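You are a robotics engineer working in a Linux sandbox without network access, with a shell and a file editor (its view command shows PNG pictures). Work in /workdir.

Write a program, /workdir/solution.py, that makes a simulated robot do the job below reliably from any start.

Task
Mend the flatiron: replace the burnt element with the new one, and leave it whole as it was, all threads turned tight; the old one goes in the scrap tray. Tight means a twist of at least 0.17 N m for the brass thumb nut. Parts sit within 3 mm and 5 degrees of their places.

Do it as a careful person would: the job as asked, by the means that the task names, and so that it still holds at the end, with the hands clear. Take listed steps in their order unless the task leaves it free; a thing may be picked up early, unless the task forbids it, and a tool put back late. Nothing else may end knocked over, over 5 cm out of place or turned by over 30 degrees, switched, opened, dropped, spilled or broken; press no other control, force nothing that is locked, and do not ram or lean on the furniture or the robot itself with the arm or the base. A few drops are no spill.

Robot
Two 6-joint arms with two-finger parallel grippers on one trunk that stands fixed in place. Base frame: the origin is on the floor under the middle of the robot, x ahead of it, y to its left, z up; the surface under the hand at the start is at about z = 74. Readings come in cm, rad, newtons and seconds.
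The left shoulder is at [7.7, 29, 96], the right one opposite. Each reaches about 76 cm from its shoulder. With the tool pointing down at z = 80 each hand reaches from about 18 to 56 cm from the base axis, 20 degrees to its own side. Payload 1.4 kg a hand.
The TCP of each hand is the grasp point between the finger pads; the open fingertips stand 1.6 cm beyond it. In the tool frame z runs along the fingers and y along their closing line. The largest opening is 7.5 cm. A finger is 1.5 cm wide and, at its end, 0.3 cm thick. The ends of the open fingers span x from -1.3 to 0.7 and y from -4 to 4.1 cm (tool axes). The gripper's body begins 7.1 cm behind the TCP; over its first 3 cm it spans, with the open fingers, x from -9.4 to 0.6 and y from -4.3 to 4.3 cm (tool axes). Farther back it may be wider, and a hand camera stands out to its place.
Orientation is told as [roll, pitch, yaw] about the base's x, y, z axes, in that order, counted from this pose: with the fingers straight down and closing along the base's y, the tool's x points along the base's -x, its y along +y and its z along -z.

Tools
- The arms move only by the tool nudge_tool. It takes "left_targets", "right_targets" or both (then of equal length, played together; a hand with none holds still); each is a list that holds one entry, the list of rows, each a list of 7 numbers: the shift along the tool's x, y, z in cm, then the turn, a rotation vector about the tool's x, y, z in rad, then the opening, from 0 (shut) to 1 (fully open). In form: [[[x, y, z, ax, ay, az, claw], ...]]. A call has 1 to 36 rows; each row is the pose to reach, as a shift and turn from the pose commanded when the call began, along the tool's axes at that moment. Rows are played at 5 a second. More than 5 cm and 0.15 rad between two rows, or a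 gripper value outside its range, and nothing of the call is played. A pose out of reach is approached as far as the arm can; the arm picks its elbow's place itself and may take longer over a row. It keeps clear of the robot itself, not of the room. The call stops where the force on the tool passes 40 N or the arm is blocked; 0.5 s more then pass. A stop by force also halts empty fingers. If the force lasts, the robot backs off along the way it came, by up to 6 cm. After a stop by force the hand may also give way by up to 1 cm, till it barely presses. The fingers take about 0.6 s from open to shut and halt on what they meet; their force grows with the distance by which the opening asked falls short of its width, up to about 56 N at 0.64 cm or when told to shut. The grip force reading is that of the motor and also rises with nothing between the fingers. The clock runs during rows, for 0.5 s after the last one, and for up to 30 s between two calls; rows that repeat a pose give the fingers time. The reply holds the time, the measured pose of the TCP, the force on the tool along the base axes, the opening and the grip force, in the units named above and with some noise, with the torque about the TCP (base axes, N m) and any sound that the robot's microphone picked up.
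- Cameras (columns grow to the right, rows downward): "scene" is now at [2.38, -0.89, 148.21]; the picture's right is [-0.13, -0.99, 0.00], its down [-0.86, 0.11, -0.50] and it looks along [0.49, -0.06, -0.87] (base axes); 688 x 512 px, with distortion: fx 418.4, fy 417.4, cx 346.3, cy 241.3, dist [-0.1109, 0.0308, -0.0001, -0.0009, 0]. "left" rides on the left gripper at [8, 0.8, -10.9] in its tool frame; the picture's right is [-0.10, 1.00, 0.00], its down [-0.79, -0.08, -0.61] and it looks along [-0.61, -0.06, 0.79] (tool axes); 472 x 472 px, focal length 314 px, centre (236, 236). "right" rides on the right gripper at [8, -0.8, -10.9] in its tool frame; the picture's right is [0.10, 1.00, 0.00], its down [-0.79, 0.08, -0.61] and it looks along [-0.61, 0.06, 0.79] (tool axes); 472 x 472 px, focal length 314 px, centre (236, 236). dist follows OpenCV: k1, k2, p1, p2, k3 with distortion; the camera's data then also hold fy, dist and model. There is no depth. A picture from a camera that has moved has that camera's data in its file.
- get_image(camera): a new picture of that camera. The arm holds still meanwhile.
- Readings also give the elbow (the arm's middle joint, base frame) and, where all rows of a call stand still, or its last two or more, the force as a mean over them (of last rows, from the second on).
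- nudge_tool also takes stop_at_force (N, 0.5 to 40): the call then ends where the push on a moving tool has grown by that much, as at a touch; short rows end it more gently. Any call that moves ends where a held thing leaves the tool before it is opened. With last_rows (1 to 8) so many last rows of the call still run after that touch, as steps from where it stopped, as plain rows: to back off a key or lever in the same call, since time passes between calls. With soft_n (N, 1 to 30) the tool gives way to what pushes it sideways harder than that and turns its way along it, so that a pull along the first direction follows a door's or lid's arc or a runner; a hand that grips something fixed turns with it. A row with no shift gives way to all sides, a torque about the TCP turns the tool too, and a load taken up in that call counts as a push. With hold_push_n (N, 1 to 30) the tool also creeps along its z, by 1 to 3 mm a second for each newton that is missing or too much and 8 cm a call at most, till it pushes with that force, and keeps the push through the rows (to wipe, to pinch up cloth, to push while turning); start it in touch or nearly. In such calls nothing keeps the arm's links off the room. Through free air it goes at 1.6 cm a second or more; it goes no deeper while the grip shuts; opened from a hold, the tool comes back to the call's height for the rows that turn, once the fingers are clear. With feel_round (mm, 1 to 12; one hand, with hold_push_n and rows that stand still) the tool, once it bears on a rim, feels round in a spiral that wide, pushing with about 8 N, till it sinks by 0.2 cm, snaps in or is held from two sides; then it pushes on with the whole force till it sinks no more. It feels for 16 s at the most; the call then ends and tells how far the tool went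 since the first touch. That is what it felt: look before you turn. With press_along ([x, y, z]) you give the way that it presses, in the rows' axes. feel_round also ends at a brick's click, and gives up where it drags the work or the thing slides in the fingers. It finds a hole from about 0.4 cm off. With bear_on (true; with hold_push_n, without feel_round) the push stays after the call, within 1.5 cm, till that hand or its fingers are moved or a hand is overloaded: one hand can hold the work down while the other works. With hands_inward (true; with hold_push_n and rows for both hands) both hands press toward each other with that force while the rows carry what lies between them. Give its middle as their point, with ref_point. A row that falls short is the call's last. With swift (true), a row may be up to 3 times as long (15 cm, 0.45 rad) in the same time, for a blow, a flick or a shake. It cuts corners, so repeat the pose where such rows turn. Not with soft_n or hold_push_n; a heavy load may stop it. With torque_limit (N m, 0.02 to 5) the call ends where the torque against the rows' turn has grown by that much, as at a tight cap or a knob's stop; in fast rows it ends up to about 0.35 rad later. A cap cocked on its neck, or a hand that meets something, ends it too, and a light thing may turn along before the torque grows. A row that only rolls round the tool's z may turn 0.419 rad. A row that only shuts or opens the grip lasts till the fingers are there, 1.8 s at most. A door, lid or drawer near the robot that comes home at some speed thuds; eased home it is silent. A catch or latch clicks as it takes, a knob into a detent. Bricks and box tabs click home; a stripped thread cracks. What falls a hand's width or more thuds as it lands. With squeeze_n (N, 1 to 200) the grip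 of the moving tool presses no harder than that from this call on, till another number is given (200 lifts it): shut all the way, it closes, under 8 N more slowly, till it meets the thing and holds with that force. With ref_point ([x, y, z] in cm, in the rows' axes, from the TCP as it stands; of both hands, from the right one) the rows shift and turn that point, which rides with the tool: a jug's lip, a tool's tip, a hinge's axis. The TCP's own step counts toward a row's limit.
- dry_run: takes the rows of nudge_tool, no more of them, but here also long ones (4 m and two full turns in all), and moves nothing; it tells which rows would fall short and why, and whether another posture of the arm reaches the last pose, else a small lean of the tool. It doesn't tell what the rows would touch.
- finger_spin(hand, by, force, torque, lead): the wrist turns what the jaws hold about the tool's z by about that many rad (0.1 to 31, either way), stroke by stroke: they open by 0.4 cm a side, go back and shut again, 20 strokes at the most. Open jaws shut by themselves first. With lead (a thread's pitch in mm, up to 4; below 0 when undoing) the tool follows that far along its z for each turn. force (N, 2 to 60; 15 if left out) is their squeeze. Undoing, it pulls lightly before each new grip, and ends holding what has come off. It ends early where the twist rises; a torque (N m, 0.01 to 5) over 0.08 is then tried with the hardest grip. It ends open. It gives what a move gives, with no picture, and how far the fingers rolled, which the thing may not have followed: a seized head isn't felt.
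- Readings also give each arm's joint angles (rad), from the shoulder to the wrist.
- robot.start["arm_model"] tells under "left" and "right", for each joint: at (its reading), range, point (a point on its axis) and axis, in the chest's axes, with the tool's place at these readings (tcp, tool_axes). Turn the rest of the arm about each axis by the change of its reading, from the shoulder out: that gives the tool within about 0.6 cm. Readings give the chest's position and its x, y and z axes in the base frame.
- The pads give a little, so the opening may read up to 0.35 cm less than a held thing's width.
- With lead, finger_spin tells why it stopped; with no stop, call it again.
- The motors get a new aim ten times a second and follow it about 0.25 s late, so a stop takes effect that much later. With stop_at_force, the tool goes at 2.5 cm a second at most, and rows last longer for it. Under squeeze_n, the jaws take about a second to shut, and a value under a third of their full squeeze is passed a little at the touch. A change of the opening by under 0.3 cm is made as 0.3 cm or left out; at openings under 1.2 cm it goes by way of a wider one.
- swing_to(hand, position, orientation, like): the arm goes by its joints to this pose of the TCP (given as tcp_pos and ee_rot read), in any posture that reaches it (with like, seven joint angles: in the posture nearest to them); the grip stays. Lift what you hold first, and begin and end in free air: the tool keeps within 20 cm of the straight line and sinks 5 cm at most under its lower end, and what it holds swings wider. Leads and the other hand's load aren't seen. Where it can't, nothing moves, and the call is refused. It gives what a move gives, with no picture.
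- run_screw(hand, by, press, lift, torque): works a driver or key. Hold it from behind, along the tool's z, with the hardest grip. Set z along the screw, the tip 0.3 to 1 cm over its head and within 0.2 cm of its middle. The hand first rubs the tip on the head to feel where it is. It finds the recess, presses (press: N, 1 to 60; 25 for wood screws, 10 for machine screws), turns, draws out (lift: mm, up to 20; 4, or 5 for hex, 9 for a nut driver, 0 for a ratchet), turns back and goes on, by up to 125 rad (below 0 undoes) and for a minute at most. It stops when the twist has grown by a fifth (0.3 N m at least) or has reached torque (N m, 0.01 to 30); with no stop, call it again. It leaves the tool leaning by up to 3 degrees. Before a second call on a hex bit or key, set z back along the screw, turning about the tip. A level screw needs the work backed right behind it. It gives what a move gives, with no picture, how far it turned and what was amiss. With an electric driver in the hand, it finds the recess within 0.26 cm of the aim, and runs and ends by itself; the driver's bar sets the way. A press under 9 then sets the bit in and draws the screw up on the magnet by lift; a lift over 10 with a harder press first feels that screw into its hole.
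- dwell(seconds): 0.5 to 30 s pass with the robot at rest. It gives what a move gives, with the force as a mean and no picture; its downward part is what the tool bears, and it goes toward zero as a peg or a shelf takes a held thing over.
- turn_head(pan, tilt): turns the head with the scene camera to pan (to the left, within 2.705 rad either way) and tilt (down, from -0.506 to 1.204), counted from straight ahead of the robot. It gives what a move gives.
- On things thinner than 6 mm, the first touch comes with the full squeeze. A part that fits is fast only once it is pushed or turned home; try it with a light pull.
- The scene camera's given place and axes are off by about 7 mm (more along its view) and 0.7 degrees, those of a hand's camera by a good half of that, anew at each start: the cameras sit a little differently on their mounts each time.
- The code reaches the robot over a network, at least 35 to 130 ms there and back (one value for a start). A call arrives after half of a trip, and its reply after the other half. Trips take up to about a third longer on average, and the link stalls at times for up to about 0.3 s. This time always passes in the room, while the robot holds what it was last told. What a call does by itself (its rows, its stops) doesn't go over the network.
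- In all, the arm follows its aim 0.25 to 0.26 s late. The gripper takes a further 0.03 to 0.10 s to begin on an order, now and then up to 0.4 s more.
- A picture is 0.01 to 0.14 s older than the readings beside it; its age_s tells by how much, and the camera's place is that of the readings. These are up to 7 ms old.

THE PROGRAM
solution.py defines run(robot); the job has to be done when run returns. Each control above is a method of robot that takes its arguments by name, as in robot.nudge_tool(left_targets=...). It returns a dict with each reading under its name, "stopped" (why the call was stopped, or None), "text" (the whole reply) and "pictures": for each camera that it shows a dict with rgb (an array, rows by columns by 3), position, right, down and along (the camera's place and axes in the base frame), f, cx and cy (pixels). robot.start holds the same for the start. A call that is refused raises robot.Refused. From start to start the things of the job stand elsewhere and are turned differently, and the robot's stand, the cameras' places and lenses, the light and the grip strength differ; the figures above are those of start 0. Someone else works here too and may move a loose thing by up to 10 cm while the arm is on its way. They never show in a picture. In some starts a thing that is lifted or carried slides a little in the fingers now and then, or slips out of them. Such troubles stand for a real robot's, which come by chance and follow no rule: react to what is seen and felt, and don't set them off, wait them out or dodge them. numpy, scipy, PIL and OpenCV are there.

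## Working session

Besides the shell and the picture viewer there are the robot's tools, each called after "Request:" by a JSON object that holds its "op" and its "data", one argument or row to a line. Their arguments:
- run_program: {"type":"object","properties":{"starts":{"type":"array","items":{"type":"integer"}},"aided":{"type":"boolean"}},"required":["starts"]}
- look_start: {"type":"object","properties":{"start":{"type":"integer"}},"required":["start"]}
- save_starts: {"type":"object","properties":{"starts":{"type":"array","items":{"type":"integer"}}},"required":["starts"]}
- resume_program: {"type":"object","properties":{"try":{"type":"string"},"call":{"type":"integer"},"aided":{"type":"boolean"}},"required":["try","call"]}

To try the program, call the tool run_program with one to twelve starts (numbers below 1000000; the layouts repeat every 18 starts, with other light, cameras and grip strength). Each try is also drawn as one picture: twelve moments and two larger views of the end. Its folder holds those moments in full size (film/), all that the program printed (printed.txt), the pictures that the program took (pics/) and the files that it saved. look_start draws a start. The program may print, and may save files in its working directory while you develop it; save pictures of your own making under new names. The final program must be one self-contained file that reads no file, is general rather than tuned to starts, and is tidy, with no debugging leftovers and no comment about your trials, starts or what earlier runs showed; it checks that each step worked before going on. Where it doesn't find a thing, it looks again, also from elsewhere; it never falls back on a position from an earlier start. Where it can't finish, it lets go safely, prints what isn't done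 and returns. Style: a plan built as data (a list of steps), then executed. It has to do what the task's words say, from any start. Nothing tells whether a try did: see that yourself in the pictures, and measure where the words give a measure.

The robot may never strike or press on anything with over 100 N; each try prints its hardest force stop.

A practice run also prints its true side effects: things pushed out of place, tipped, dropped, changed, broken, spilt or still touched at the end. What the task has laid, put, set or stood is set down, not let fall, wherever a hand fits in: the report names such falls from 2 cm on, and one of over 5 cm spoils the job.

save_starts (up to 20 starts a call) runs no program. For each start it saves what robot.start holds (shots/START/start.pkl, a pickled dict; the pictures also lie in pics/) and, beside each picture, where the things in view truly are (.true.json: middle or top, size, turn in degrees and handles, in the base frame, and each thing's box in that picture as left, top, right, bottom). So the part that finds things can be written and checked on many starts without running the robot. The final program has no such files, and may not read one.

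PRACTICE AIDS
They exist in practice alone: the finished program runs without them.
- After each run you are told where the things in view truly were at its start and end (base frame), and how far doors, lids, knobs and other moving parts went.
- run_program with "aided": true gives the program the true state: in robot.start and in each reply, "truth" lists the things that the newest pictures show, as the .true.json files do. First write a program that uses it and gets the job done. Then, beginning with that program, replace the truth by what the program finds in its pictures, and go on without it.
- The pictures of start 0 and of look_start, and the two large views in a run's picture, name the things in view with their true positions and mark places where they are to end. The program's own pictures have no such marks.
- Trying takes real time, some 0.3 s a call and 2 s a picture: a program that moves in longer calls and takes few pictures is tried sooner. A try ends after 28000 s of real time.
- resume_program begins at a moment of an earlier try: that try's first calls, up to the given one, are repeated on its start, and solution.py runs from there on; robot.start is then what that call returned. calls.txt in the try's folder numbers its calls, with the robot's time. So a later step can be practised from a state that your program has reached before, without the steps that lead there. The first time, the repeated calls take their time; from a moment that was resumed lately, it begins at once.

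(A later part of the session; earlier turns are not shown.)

View /workdir/view/sheet0.png

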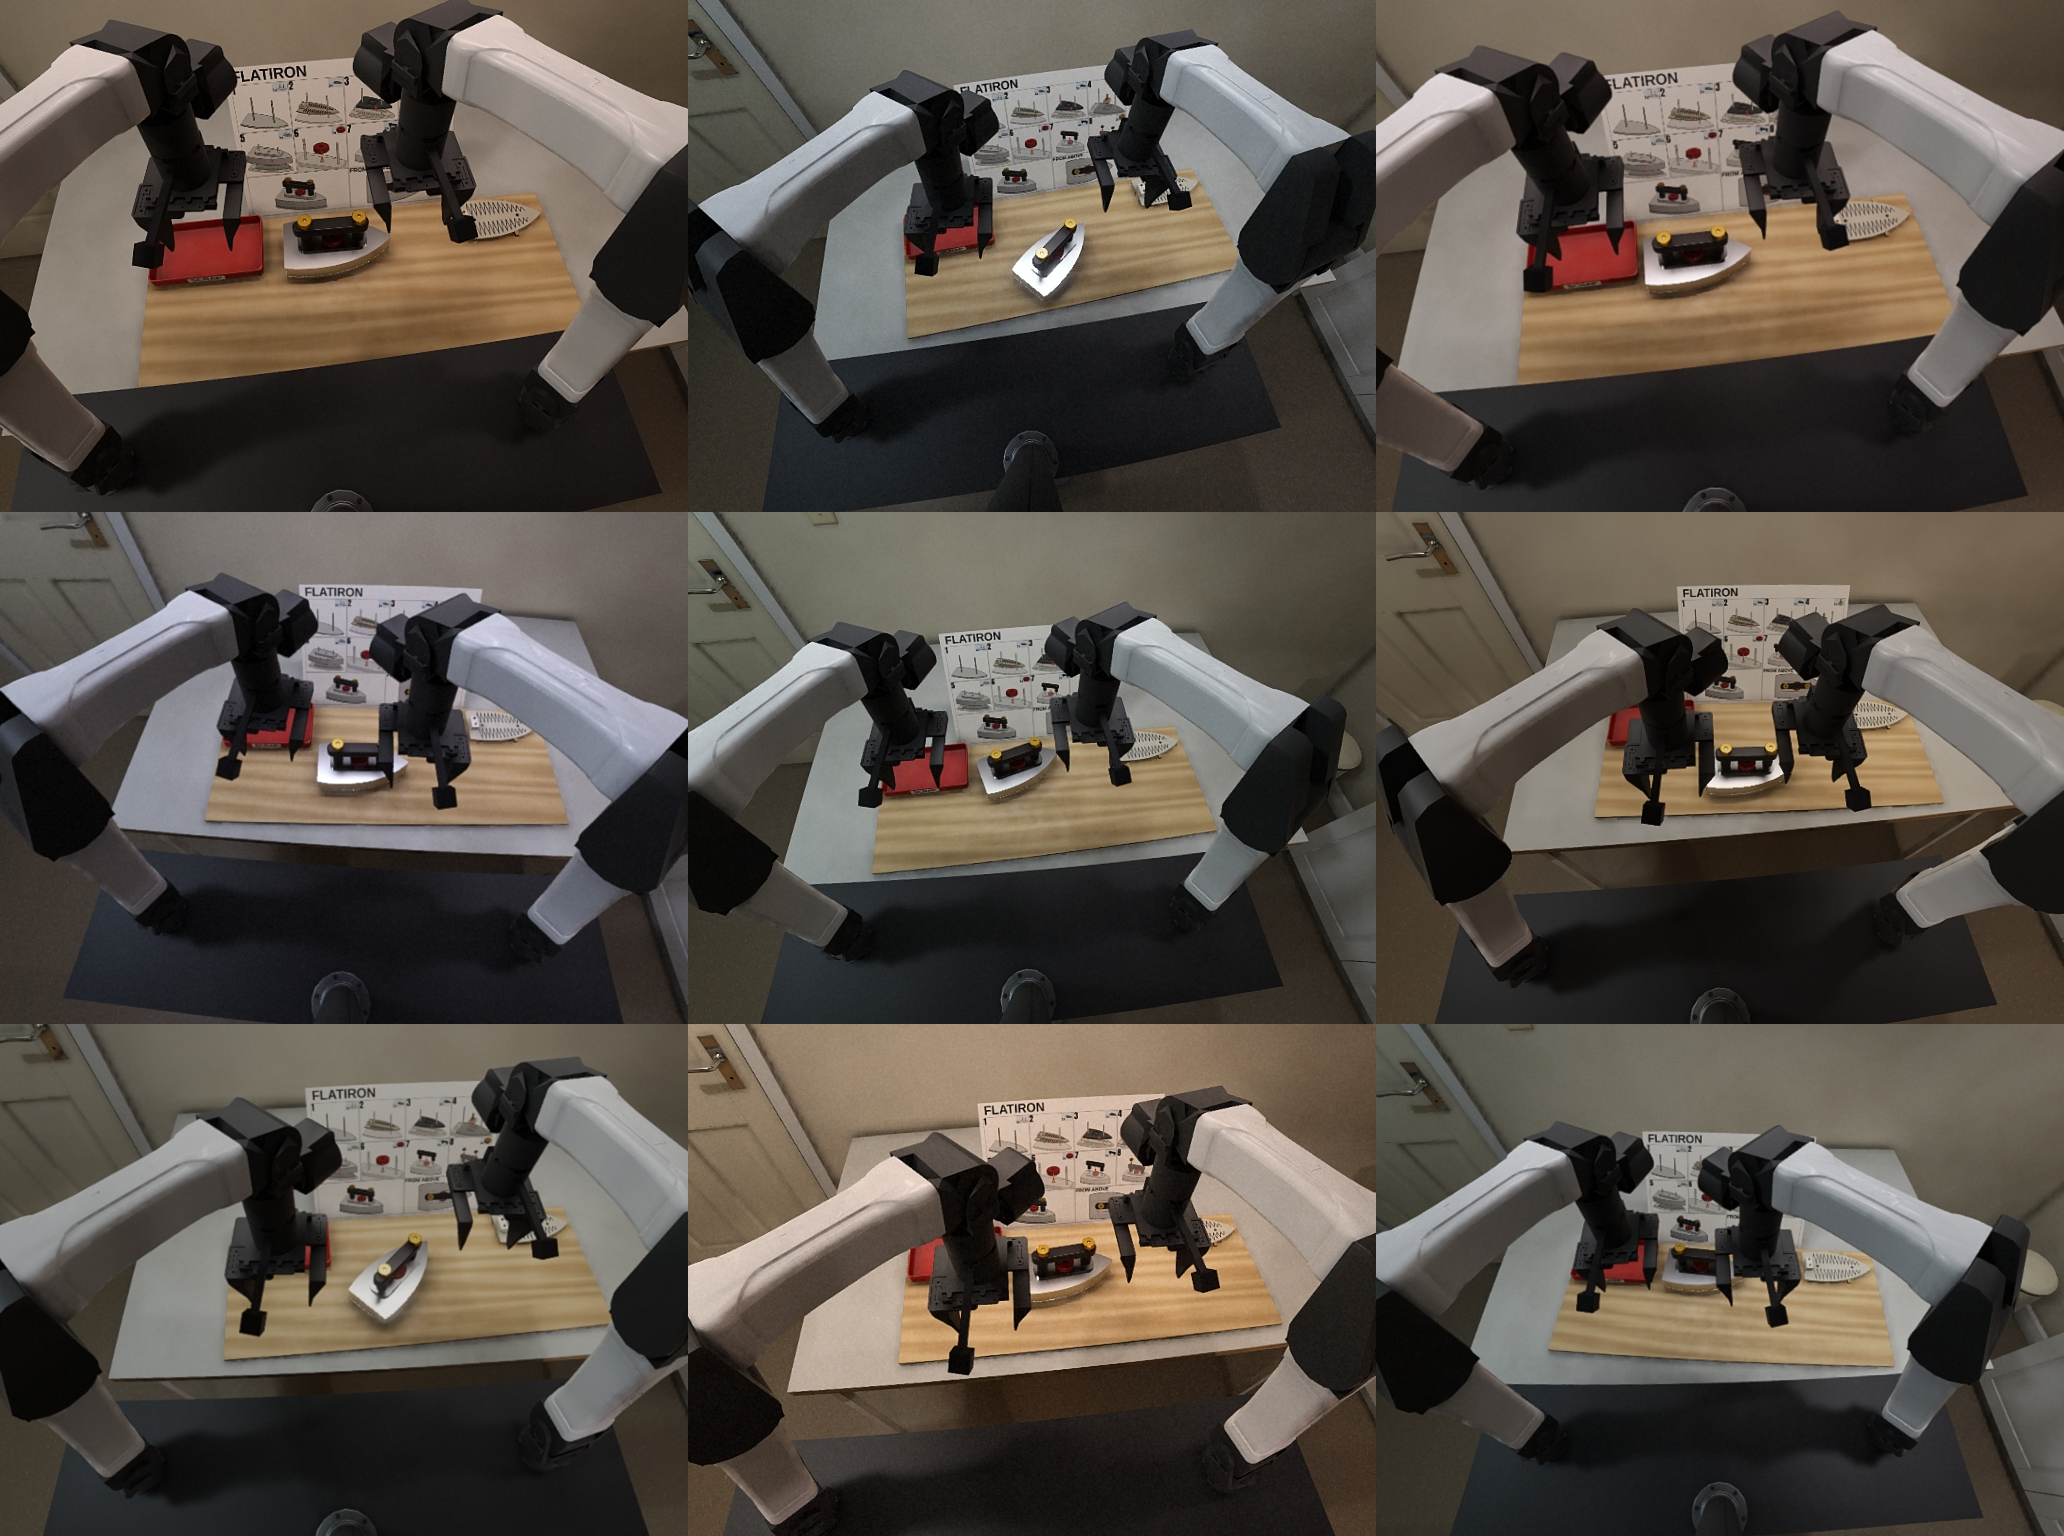

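View /workdir/view/sheet1.png

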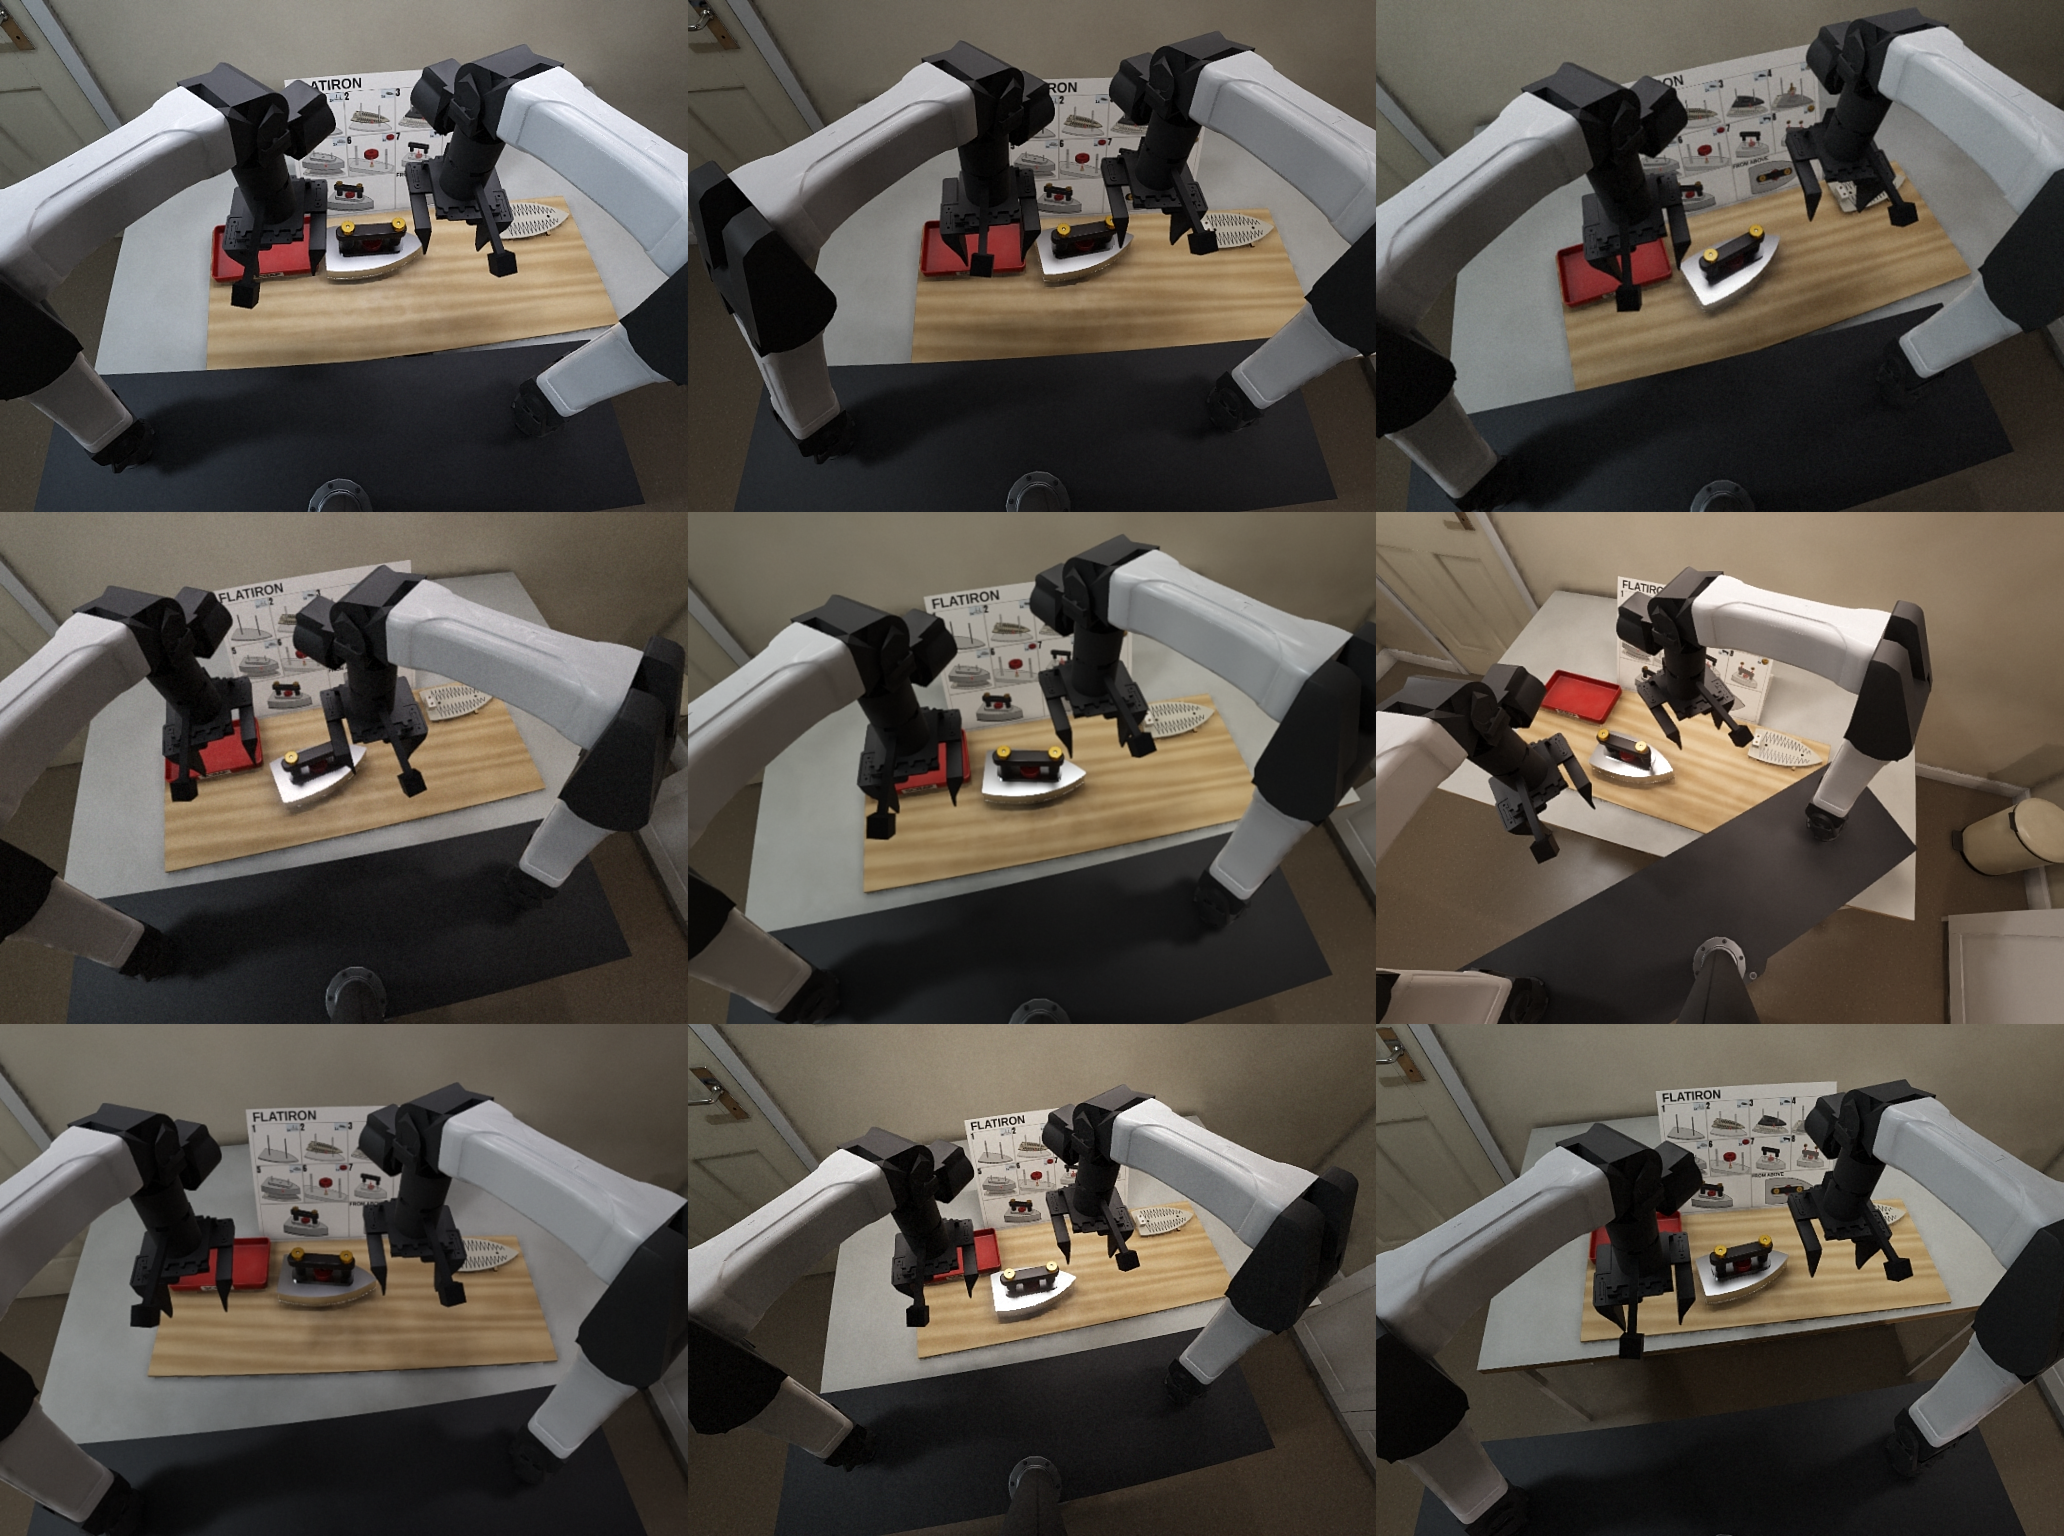

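```bash
cd /workdir; cat > dev/lib0.py <<'E'
import numpy as np, cv2, pickle, time
from scipy.spatial.transform import Rotation as Rot
np.set_printoptions(precision=3, suppress=True, linewidth=160)
R0=np.diag([-1.,1.,-1.])
def rpy2R(r): return Rot.from_euler('xyz',r).as_matrix()@R0
def R2rpy(R): return Rot.from_matrix(R@R0).as_euler('xyz')
def rv(R): return Rot.from_matrix(R).as_rotvec()
def ex(v): return Rot.from_rotvec(v).as_matrix()
def down(yaw=0,pitch=0,roll=0): return rpy2R([roll,pitch,yaw])
class Arm:
    def __init__(s,robot,name):
        s.r=robot; s.n=name; s.read(robot.start); s.cp=s.p.copy(); s.cR=s.R.copy(); s.claw=min(1.,s.gap/7.5)
    def read(s,o):
        s.o=o; n=s.n
        s.p=np.array(o[n+'_tcp_pos'],float); s.R=rpy2R(o[n+'_ee_rot']); s.gap=o[n+'_finger_gap']
        s.F=np.array(o[n+'_contact_force']); s.q=np.array(o[n+'_joint angles']); s.T=np.array(o[n+'_wrist_torque'])
    def log(s,tag=''):
        print(tag,s.n,'t',s.o['clock'],'p',s.p,'err',s.p-s.cp,'rerr',np.degrees(rv(s.R@s.cR.T)).round(2),'F',s.F,'T',s.T,'gap',s.gap,'gf',s.o[s.n+'_gripper_force'],'q',s.q,'stop',s.o['stopped'])
    def go(s,p=None,R=None,claw=None,step=3.,rstep=0.13,hold=0,tag='',**kw):
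        p=s.cp.copy() if p is None else np.array(p,float); R=s.cR.copy() if R is None else R
        if claw is not None: s.claw=claw
        d=s.cR.T@(p-s.cp); w=rv(s.cR.T@R)
        n=max(1,int(np.ceil(max(np.linalg.norm(d)/step,np.linalg.norm(w)/rstep))))
        n=min(n,36-hold)
        rows=[[*map(float,d*k/n),*map(float,w*k/n),float(s.claw)] for k in list(range(1,n+1))+[n]*hold]
        o=s.r.nudge_tool(**{s.n+'_targets':[rows]},**kw)
        s.cp=p; s.cR=R; s.read(o); s.log(tag)
        if o['stopped']: print(o['text'])
        return o
    def pic(s,name=None):
        o=s.r.get_image(camera=s.n); return o
E
cat > dev/e1.py <<'E'
def run(robot):
    import os; print(os.getcwd(), os.listdir('.'))
    print([a for a in dir(robot) if not a.startswith('_')])
    L=Arm(robot,'left'); A=Arm(robot,'right')
    o=L.go([25,35,100]); print(o.keys(), o['text'], o['pictures'].keys())
    A.go([25,-38,100])
    o=robot.get_image(camera='scene'); print(o.keys(), o['text'])
    n=np.array([-0.81,0,0.59]); up=np.array([0.59,0,0.81]); c=np.array([59.9,-9.1,87.3])
    R=down(0,-0.6)
    for v in (8,-1):
        for y in ((-15,-5,5,15) if v>0 else (15,5,-5,-15)):
            cam=c+v*up+np.array([0,y,0])+n*22
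            p=cam-R@np.array([8,-0.8,-10.9])
            A.go(p,R,hold=2); A.pic()
    A.go([30,-20,100],down())
E
cat dev/lib0.py dev/e1.py > solution.py
```

```text
(no output)
```

Request:
{"op": "run_program", "data": {
  "starts": [0],
  "aided": true
}}

```text
start 0: the program ran to its end; ended at 21 s after 20 calls; force stops 0; side effects: none; picture: runs/002_start0/film.png
truly, at the start (base frame, cm): soleplate middle [40.8, -5.1, 80.9], turned -92.0 degrees; new element middle [43.9, -39.2, 76.6], turned -91.0 degrees; chrome cover middle [40.8, -5.1, 78.0], turned -92.0 degrees; red heat knob middle [40.8, -4.1, 80.9], turned -92.0 degrees; black iron handle middle [40.8, -3.9, 82.9], turned -92.0 degrees; brass thumb nut middle [40.9, 0.6, 86.3], turned -92.0 degrees; brass thumb nut middle [40.7, -8.8, 86.3], turned -92.0 degrees; scrap top [43.5, 20.1, 75.3], turned -91.0 degrees; iron repair board middle [34.2, -8.8, 74.8], turned -91.0 degrees; scrap tray middle [43.5, 20.1, 76.3], turned -91.0 degrees; iron leaflet middle [59.9, -9.1, 87.3], turned -91.0 degrees
truly, at the end (base frame, cm): soleplate middle [40.8, -5.1, 80.9], turned -92.0 degrees; new element middle [43.9, -39.2, 76.6], turned -91.0 degrees; chrome cover middle [40.8, -5.1, 78.0], turned -92.0 degrees; red heat knob middle [40.8, -4.1, 80.9], turned -92.0 degrees; black iron handle middle [40.8, -3.9, 82.9], turned -92.0 degrees; brass thumb nut middle [40.9, 0.6, 86.3], turned -92.0 degrees; brass thumb nut middle [40.7, -8.8, 86.3], turned -92.0 degrees; scrap top [43.5, 20.1, 75.3], turned -91.0 degrees; scrap tray middle [43.5, 20.1, 76.3], turned -91.0 degrees; iron repair board middle [34.2, -8.8, 74.8], turned -91.0 degrees
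.01, -0.01]
right_finger_gap: 7.5
right_gripper_force: 0.1
right_joint angles: [0.494, 0.201, 0.0, 1.494, 1.438, 1.574, 0.494]
right_elbow: [12.41, -26.59, 121.9]
left joints allow a turn about the tool's z of: [1.92, -2.443]
chest position: [-0.0, -0.01, 96.0]
chest axes: [[1.0, 0.0, 0.0], [0.0, 1.0, 0.0], [0.0, 0.0, 1.0]]
head pan, tilt: [-0.126, 1.052] dict_keys([])
 right t 4.4 p [ 25.02 -38.    99.95] err [ 0.02  0.   -0.05] rerr [-0.4   0.17 -0.  ] F [0.8 0.2 0.7] T [ 0.04  0.03 -0.01] gap 7.5 gf 0.0 q [-0.328 -0.099  0.     1.841  1.391  1.573 -0.328] stop None
dict_keys(['stopped', 'text', 'taken', 'truth', 'pictures']) taken
 right t 8.1 p [ 59.53 -23.39 102.64] err [-0.027 -0.09   0.359] rerr [ 0.19 -0.29  0.36] F [-1.5 -0.5 -1.2] T [0.02 0.   0.02] gap 7.5 gf 0.1 q [0.136 0.806 0.    0.567 1.166 1.642 0.108] stop None
 right t 9.4 p [ 59.42 -17.92 102.42] err [-0.137 -4.62   0.139] rerr [ 0.24 -0.4   0.56] F [-0.2  0.  -0.1] T [ 0.    0.   -0.01] gap 7.5 gf 0.1 q [0.246 0.962 0.    0.279 1.307 1.702 0.197] stop None
 right t 10.3 p [ 59.3  -17.25 102.32] err [ -0.257 -13.95    0.039] rerr [ 0.19 -0.46  0.13] F [ 0.3 -0.6 -0.2] T [-0.01  0.05  0.02] gap 7.5 gf 0.1 q [0.262 0.977 0.    0.253 1.319 1.714 0.216] stop None
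 right t 11.2 p [ 59.08 -16.35 102.3 ] err [ -0.477 -23.05    0.019] rerr [ 0.33 -0.4  -0.  ] F [-0.7  0.6  0.3] T [-0.03 -0.03  0.  ] gap 7.5 gf 0.1 q [0.279 0.976 0.    0.255 1.319 1.723 0.234] stop None
 right t 13.1 p [ 53.61 -16.38  94.51] err [ -0.637 -23.08   -0.481] rerr [0.09 0.29 0.06] F [ 2.   0.4 -0.5] T [ 0.01  0.01 -0.01] gap 7.5 gf 0.0 q [0.312 0.511 0.    1.381 0.677 1.744 0.262] stop None
 right t 15.0 p [ 53.7  -26.3   94.47] err [ -0.547 -23.     -0.521] rerr [-0.14  0.11 -0.27] F [-0.1  0.5  0.2] T [-0.06 -0.01 -0.01] gap 7.5 gf 0.2 q [0.089 0.429 0.    1.51  0.609 1.625 0.077] stop None
 right t 16.9 p [ 53.72 -36.29  94.81] err [ -0.527 -22.99   -0.181] rerr [-0.14 -0.63 -0.33] F [-0.5  0.6  0.1] T [-0.02  0.02 -0.03] gap 7.5 gf 0.1 q [-0.148  0.429  0.     1.497  0.607  1.491 -0.119] stop None
 right t 18.8 p [ 53.83 -46.27  94.86] err [ -0.417 -22.97   -0.131] rerr [-0.14 -0.52 -0.27] F [ 0.   0.6 -0.4] T [ 0.03 -0.02  0.01] gap 7.5 gf 0.2 q [-0.368  0.546  0.     1.319  0.698  1.368 -0.304] stop None
 right t 21.4 p [ 29.79 -42.94  99.58] err [ -0.21 -22.94  -0.42] rerr [ 0.06 -0.57 -0.11] F [-0.4 -0.3 -0.4] T [-0.04 -0.02 -0.02] gap 7.5 gf 0.1 q [-0.433  0.138  0.     1.614  1.381  1.564 -0.431] stop None
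```

```bash
cd /workdir; ls -R runs | head -70; head -c 2500 runs/002_start0/printed.txt; cat runs/002_start0/calls.txt | cut -c1-200; cat > dev/mont.py <<'E'
import sys,cv2,numpy as np,glob
# usage: mont.py out cols scale files...
out,cols,sc=sys.argv[1],int(sys.argv[2]),float(sys.argv[3]); rot='-r' in sys.argv
fs=[f for f in sys.argv[4:] if f!='-r']
ims=[]
for f in fs:
    i=cv2.imread(f)
    if rot and 'scene' not in f: i=cv2.rotate(i,cv2.ROTATE_180)
    i=cv2.resize(i,None,fx=sc,fy=sc,interpolation=cv2.INTER_CUBIC if sc>1 else cv2.INTER_AREA)
    cv2.putText(i,f.split('/')[-1][:-4],(4,14),0,0.5,(0,255,255),1); ims.append(i)
H=max(i.shape[0] for i in ims);W=max(i.shape[1] for i in ims)
rows=-(-len(ims)//cols); M=np.zeros((rows*H,cols*W,3),np.uint8)
for k,i in enumerate(ims): M[k//cols*H:k//cols*H+i.shape[0],k%cols*W:k%cols*W+i.shape[1]]=i
cv2.imwrite(out,M)
E
python3 dev/mont.py view/m.png 4 1 -r runs/002_start0/pics/*right.png
```

```text
runs:
002_start0

runs/002_start0:
calls.txt
film
film.png
pics
printed.txt
solution.py

runs/002_start0/film:
00_0s.png
01_0s.png
02_4s.png
03_4s.png
04_10s.png
05_10s.png
06_15s.png
07_15s.png
08_21s.png
09_21s.png
10_21s.png
11_21s.png

runs/002_start0/pics:
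000_left.json
000_left.png
000_right.json
000_right.png
000_scene.json
000_scene.png
003_scene.json
003_scene.png
005_right.json
005_right.png
007_right.json
007_right.png
010_right.json
010_right.png
012_right.json
012_right.png
014_right.json
014_right.png
017_right.json
017_right.png
019_right.json
019_right.png
021_right.json
021_right.png
/workdir/runs/002_start0 ['.link', 'solution.py', 'printed.txt', 'pics']
['Refused', 'start']
 left t 2.2 p [ 24.96  35.02 100.03] err [-0.04  0.02  0.03] rerr [0.51 0.46 0.06] F [ 0.5  0.  -0.3] T [0.01 0.   0.02] gap 7.5 gf 0.1 q [-0.209 -0.12   0.     1.859  1.407  1.574 -0.209] stop None
dict_keys(['stopped', 'text', 'clock', 'left_tcp_pos', 'left_ee_rot', 'left_contact_force', 'left_wrist_torque', 'left_finger_gap', 'left_gripper_force', 'left_joint angles', 'left_elbow', 'right_tcp_pos', 'right_ee_rot', 'right_contact_force', 'right_wrist_torque', 'right_finger_gap', 'right_gripper_force', 'right_joint angles', 'right_elbow', "left joints allow a turn about the tool's z of", 'chest position', 'chest axes', 'head pan, tilt', 'truth', 'pictures']) clock: 2.2
left_tcp_pos: [24.96, 35.02, 100.03]
left_ee_rot: [0.002, 0.006, 0.002]
left_contact_force: [0.5, 0.0, -0.3]
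left_wrist_torque: [0.01, 0.0, 0.02]
left_finger_gap: 7.5
left_gripper_force: 0.1
left_joint angles: [-0.209, -0.12, 0.0, 1.859, 1.407, 1.574, -0.209]
left_elbow: [4.9, 29.8, 122.2]
right_tcp_pos: [30.26, -14.61, 100.77]
right_ee_rot: [0.002, -0.01, 0.0]
right_contact_force: [-0.1, -0.5, -0.1]
right_wrist_torque: [-0.02, -0.01, -0.01]
right_finger_gap: 7.5
right_gripper_force: 0.1
right_joint angles: [0.494, 0.201, 0.0, 1.494, 1.438, 1.574, 0.494]
right_elbow: [12.41, -26.59, 121.9]
left joints allow a turn about the tool's z of: [1.92, -2.443]
chest position: [-0.0, -0.01, 96.0]
chest axes: [[1.0, 0.0, 0.0], [0.0, 1.0, 0.0], [0.0, 0.0, 1.0]]
head pan, tilt: [-0.126, 1.052] dict_keys([])
 right t 4.4 p [ 25.02 -38.    99.95] err [ 0.02  0.   -0.05] rerr [-0.4   0.17 -0.  ] F [0.8 0.2 0.7] T [ 0.04  0.03 -0.01] gap 7.5 gf 0.0 q [-0.328 -0.099  0.     1.841  1.391  1.573 -0.328] stop None
dict_keys(['stopped', 'text', 'taken', 'truth', 'pictures']) taken
 right t 8.1 p [ 59.53 -23.39 102.64] err [-0.027 -0.09   0.359] rerr [ 0.19 -0.29  0.36] F [-1.5 -0.5 -1.2] T [0.02 0.   0.02] gap 7.5 gf 0.1 q [0.136 0.806 0.    0.567 1.166 1.642 0.108] stop None
 right t 9.4 p [ 59.42 -17.92 102.42] err [-0.137 -4.62   0.139] rerr [ 0.24 -0.4   0.56] F [-0.2  0.  -0.1] T [ 0.    0.   -0.01] gap 7.5 gf 0.1 q [0.246 0.962 0.    0.279 1.307 1.702 0.197] stop None
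 right t 10.3 p [ 59.3  -17.25 102.32] err [ -0.257 -13.95    0.039] rerr [ 0.19 -0.46  0.13] F [ 0.3 -0.6 -0.2] T [-0.01  0.05  0.02] gap 7.5 gf 0.1 q [0.262 0.977 0.    0.253 1.319 1.714 0.216] stop None
 right t 11.2 p [ 59.08 -16.35 102.3 ] err [1 2.2 s nudge_tool
2 4.4 s nudge_tool
3 4.5 s get_image
4 8.1 s nudge_tool
5 8.2 s get_image
6 9.4 s nudge_tool
7 9.5 s get_image
8 10.3 s nudge_tool
9 10.4 s get_image
10 11.2 s nudge_tool
11 11.3 s get_image
12 13.1 s nudge_tool
13 13.2 s get_image
14 15.0 s nudge_tool
15 15.1 s get_image
16 16.9 s nudge_tool
17 17.0 s get_image
18 18.8 s nudge_tool
19 18.9 s get_image
20 21.4 s nudge_tool
```

View /workdir/view/m.png

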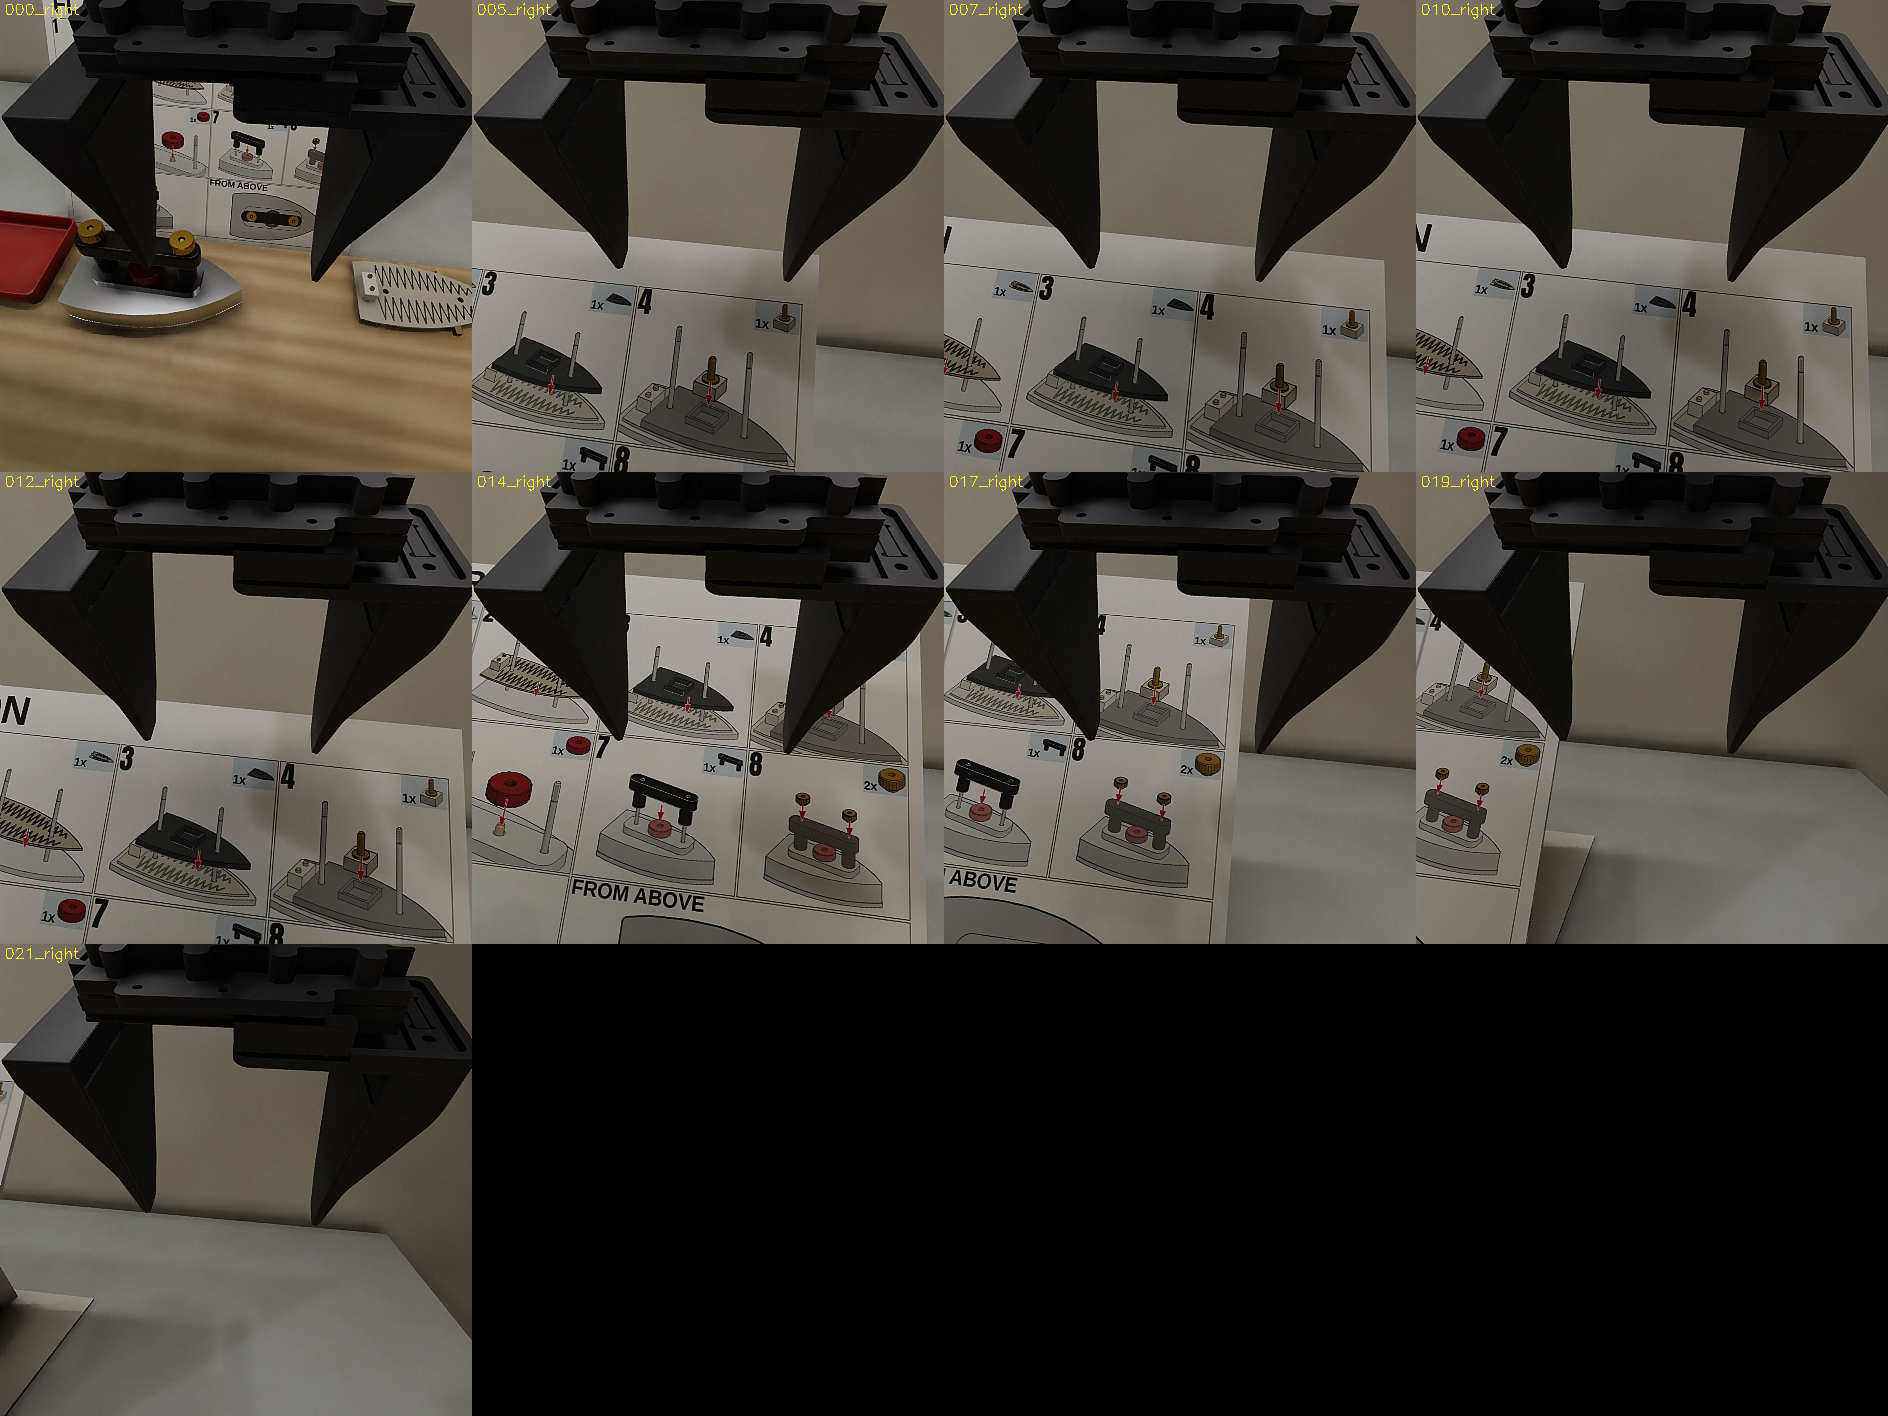

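```bash
cd /workdir
cat >> dev/lib0.py <<'E'
class Kin:
    def __init__(s,start,name):
        m=start['arm_model'][name]; s.idx=[0,1,3,4,5,6]
        s.at=np.array(m['at'])[s.idx]; s.rng=np.array(m['range'])[s.idx]
        c=np.array([0,0,96.])
        s.pt=np.array(m['point'])[s.idx]+c; s.ax=np.array(m['axis'])[s.idx]; s.ax/=np.linalg.norm(s.ax,axis=1)[:,None]
        s.tcp=np.array(m['tcp'])+c; s.R=Rot.from_matrix(np.array(m['tool_axes']).T).as_matrix()
    def fk(s,q,jac=False):
        R=np.eye(3); t=np.zeros(3); P=[];A=[]
        E=Rot.from_rotvec(s.ax*(q-s.at)[:,None]).as_matrix()
        for i in range(6):
            P.append(R@s.pt[i]+t); A.append(R@s.ax[i])
            t=t+R@(s.pt[i]-E[i]@s.pt[i]); R=R@E[i]
        p=R@s.tcp+t; R=R@s.R
        if not jac: return p,R
        A=np.array(A); return p,R,np.vstack([np.cross(A,p-np.array(P)).T,A.T])
    def ik(s,p,R,q=None):
        q=s.at.copy() if q is None else q.copy()
        for it in range(60):
            pp,RR,J=s.fk(q,True); e=np.r_[p-pp,20*rv(R@RR.T)]; J[3:]*=20
            if np.abs(e).max()<1e-2: return q
            d=np.linalg.solve(J.T@J+0.5*np.eye(6),J.T@e); d*=min(1,0.4/np.abs(d).max())
            q=np.clip(q+d,s.rng[:,0],s.rng[:,1])
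        return None
CAM={'left':np.array([8,.8,-10.9]),'right':np.array([8,-.8,-10.9])}
def lookpose(name,target,dist,yaw,pitch=0,roll=0,ang=0.38):
    R=down(yaw,pitch,roll); d=np.array([-np.sin(ang),0,np.cos(ang)])
    return np.array(target)-R@(CAM[name]+d*dist),R
E
cat > dev/e2.py <<'E'
def run(robot):
    L=Arm(robot,'left'); A=Arm(robot,'right'); K={n:Kin(robot.start,n) for n in ('left','right')}
    rec=[]
    def snap(a):
        o=a.pic(); rec.append(dict(arm=a.n,p=a.p,R=a.R,q=a.q,gap=a.gap,pic=o['pictures'][a.n],truth=o.get('truth')))
    def visit(a,p,R):
        q=K[a.n].ik(p,R)
        if q is None or q[2]<0.4 or abs(q[5])>1.95 or q[3]>1.48: print('skip',p); return
        a.go(p,R,hold=1); snap(a)
    o=robot.dry_run(right_targets=[[[-30,0,0,0,0,0,1]]]); print(o)
    A.go([22,-38,100])
    n=np.array([-0.81,0,0.59]); up=np.array([0.59,0,0.81]); c=np.array([59.9,-9.1,87.3])
    for v in (8,-1):
        for y in ((14,5) if v>0 else (5,14)):
            visit(L,*lookpose('left',c+v*up+np.array([0,y,0]),21,0,-0.6))
    L.go([32,15,100],down())
    iron=[40.8,-4.5,80]
    for yaw,pitch in [(0,0),(0,-0.5),(-0.6,-0.9),(-0.7,0),(-1.57,0),(-1.57,-0.6),(-2.2,0),(-1,0.1),(0.5,0),(1.2,0),(1.2,-0.3)]:
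        visit(L,*lookpose('left',iron,27,yaw,pitch))
    L.go([22,35,100],down())
    for yaw,pitch in [(0,0),(0,-0.5),(0.6,-0.9),(0.7,0),(1.57,0),(1.57,-0.6),(2.2,0),(1,0.1),(-0.5,0),(-1.2,0),(-1.2,-0.3)]:
        visit(A,*lookpose('right',iron,27,yaw,pitch))
    el=[43.9,-39.2,76]
    A.go([35,-30,98],down())
    for yaw,pitch in [(-1.57,0),(-1.57,-.4),(-0.8,0),(0,0.25),(0,-0.3),(0,-0.8),(0.8,-.5),(1.57,0),(1.57,-0.6)]:
        visit(A,*lookpose('right',el,21,yaw,pitch))
    pickle.dump(rec,open('rec.pkl','wb'))
E
cat dev/lib0.py dev/e2.py > solution.py
```

```text
(no output)
```

Request:
{"op": "run_program", "data": {
  "starts": [0],
  "aided": true
}}

```text
start 0: the program ran to its end; ended at 61 s after 45 calls; force stops 0; side effects: none; picture: runs/003_start0/film.png
truly, at the start (base frame, cm): soleplate middle [40.8, -5.1, 80.9], turned -92.0 degrees; new element middle [43.9, -39.2, 76.6], turned -91.0 degrees; chrome cover middle [40.8, -5.1, 78.0], turned -92.0 degrees; red heat knob middle [40.8, -4.1, 80.9], turned -92.0 degrees; black iron handle middle [40.8, -3.9, 82.9], turned -92.0 degrees; brass thumb nut middle [40.9, 0.6, 86.3], turned -92.0 degrees; brass thumb nut middle [40.7, -8.8, 86.3], turned -92.0 degrees; scrap top [43.5, 20.1, 75.3], turned -91.0 degrees; iron repair board middle [34.2, -8.8, 74.8], turned -91.0 degrees; scrap tray middle [43.5, 20.1, 76.3], turned -91.0 degrees; iron leaflet middle [59.9, -9.1, 87.3], turned -91.0 degrees
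truly, at the end (base frame, cm): soleplate middle [40.8, -5.1, 80.9], turned -92.0 degrees; new element middle [43.9, -39.2, 76.6], turned -91.0 degrees; chrome cover middle [40.8, -5.1, 78.0], turned -92.0 degrees; red heat knob middle [40.8, -4.1, 80.9], turned -92.0 degrees; black iron handle middle [40.8, -3.9, 82.9], turned -92.0 degrees; brass thumb nut middle [40.9, 0.6, 86.3], turned -92.0 degrees; brass thumb nut middle [40.7, -8.8, 86.3], turned -92.0 degrees; scrap top [43.5, 20.1, 75.3], turned -91.0 degrees; iron repair board middle [34.2, -8.8, 74.8], turned -91.0 degrees; iron leaflet middle [59.9, -9.1, 87.3], turned -91.0 degrees; scrap tray middle [43.5, 20.1, 76.3], turned -91.0 degrees
.5 -0.2  0.4] T [-0.01  0.   -0.01] gap 7.5 gf 0.0 q [ 0.293  0.307  0.     1.792  0.853  1.011 -1.218] stop None
 right t 34.4 p [41.26 -6.6  94.3 ] err [-0.079 -0.     0.126] rerr [ 0.55  0.12 -0.46] F [-2.5 -1.9 -1.5] T [ 0.05 -0.01 -0.01] gap 7.5 gf 0.0 q [ 0.686  0.606  0.     1.178  1.353  1.562 -1.506] stop None
skip [39.808 -4.564 94.304]
 right t 39.6 p [39.3  -2.79 94.  ] err [-0.115  0.042 -0.174] rerr [-0.2   0.24  0.75] F [ 1.5  0.6 -0.8] T [-0.02  0.01  0.02] gap 7.5 gf 0.1 q [0.595 0.747 0.    0.96  1.442 1.571 1.082] stop None
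 right t 41.7 p [40.69 -2.36 94.  ] err [-0.126 -0.028 -0.174] rerr [-0.19  0.17  0.29] F [ 0.  -0.4  0. ] T [-0.01  0.    0.  ] gap 7.5 gf 0.1 q [0.576 0.658 0.    1.108 1.379 1.571 1.772] stop None
skip [39.33   1.488 92.945]
 right t 44.4 p [ 35.15 -29.91  97.91] err [ 0.15  0.09 -0.09] rerr [-0.   -0.23 -0.23] F [ 1.3 -0.3  1. ] T [0.   0.06 0.  ] gap 7.5 gf 0.1 q [0.002 0.237 0.    1.56  1.339 1.571 0.007] stop None
 right t 47.8 p [ 44.51 -39.26  84.72] err [-0.19   0.15   0.118] rerr [-0.    0.4   0.17] F [-1.8  1.1  0.4] T [-0.02 -0.01  0.  ] gap 7.5 gf 0.1 q [-0.34   0.621  0.     1.543  0.984  1.573  1.227] stop None
 right t 49.5 p [ 44.73 -35.94  83.87] err [ 0.033  0.104 -0.135] rerr [0.63 0.11 0.3 ] F [ 0.  -0.3 -0.1] T [ 0.03  0.02 -0.02] gap 7.5 gf 0.0 q [-0.096  0.541  0.     1.691  0.869  1.958  1.461] stop None
 right t 51.7 p [ 44.6  -38.73  84.73] err [-0.021  0.064  0.128] rerr [-0.29 -0.28 -0.23] F [-1.6 -0.1  0.3] T [-0.02  0.02 -0.01] gap 7.5 gf 0.0 q [-0.278  0.703  0.     1.405  1.028  1.574  0.527] stop None
skip [ 46.232 -38.4    84.282]
 right t 54.1 p [ 41.59 -38.49  84.17] err [ 0.031 -0.09  -0.11 ] rerr [ 0.    0.4  -0.52] F [-0.2 -0.1  0.3] T [ 0.03  0.01 -0.01] gap 7.5 gf 0.0 q [-0.237  0.379  0.     1.932  0.546  1.506 -0.22 ] stop None
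 right t 55.8 p [ 37.9  -38.37  82.05] err [ 0.024  0.03  -0.094] rerr [-0.08  0.34 -0.2 ] F [ 0.7  0.1 -0.9] T [0.03 0.04 0.02] gap 7.5 gf 0.0 q [-0.346  0.086  0.     2.648 -0.354  1.33  -0.246] stop None
 right t 58.0 p [ 40.52 -41.39  83.74] err [-0.062  0.078  0.09 ] rerr [ 0.01 -0.15 -0.28] F [-0.8  0.5  0.9] T [ 0.01 -0.01 -0.02] gap 7.5 gf 0.1 q [-0.426  0.374  0.     1.972  0.609  1.101 -1.178] stop None
 right t 60.8 p [ 43.09 -39.03  84.65] err [-0.01  -0.041  0.048] rerr [ 0.17 -0.29 -0.52] F [-1.2  0.5  0.2] T [ 0.01 -0.04 -0.04] gap 7.5 gf 0.1 q [-0.126  0.49   0.     1.756  0.892  1.567 -1.688] stop None
skip [ 43.096 -43.883  83.218]
```

```bash
cd /workdir; head -c 1200 runs/003_start0/printed.txt; ls runs/003_start0 runs/003_start0/pics | grep -v json | tr '\n' ' '; f=($(ls runs/003_start0/pics/*.png | grep -v 000_)); python3 dev/mont.py view/m.png 4 1 -r ${f[@]:0:12};  python3 dev/mont.py view/m2.png 4 1 -r ${f[@]:12:8}
```

```text
{'stopped': None, 'text': 'right hand would fall short: row 1 (row 1: joint 4 at its end (1 is at the shoulder); short by 22.7 cm and 0.0 rad; no clear posture reaches the last pose from here)', 'right hand would fall short': 'row 1 (row 1: joint 4 at its end (1 is at the shoulder); short by 22.7 cm and 0.0 rad; no clear posture reaches the last pose from here)', 'truth': [{'name': 'soleplate', 'centre': [40.8, -5.1, 80.9], 'size': [20.4, 10.8, 12.0], 'yaw': -92.0, 'tilt': 0, 'foot_top_z': [74.9, 86.9]}, {'name': 'new element', 'centre': [43.9, -39.2, 76.6], 'size': [18.6, 9.1, 1.9], 'yaw': -91.0, 'tilt': 0, 'foot_top_z': [75.7, 77.6]}, {'name': 'chrome cover', 'centre': [40.8, -5.1, 78.0], 'size': [20.3, 10.6, 4.6], 'yaw': -92.0, 'tilt': 0, 'foot_top_z': [75.7, 80.3]}, {'name': 'red heat knob', 'centre': [40.8, -4.1, 80.9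], 'size': [4.0, 4.0, 1.3], 'yaw': -92.0, 'tilt': 0, 'foot_top_z': [80.3, 81.6]}, {'name': 'black iron handle', 'centre': [40.8, -3.9, 82.9], 'size': [13.5, 2.6, 5.2], 'yaw': -92.0, 'tilt': 0, 'foot_top_z': [80.3, 85.5]}, {'name': 'brass thumb nut', 'centre': [40.9, 0.6, 86.3], 'size': [2.5, 2.5, 1.6], 'yaw': -92.0, 'tilt': 0, 'foot_top_z': [85.5, 87.1]}, {'name':runs/003_start0: calls.txt film film.png pics printed.txt rec.pkl solution.py  runs/003_start0/pics: 000_left.png 000_right.png 000_scene.png 005_left.png 008_left.png 011_left.png 013_left.png 017_right.png 020_right.png 022_right.png 024_right.png 027_right.png 029_right.png 031_right.png 034_right.png 036_right.png 040_right.png 042_right.png 044_right.png 047_right.png 049_right.png 051_right.png 054_right.png 
```

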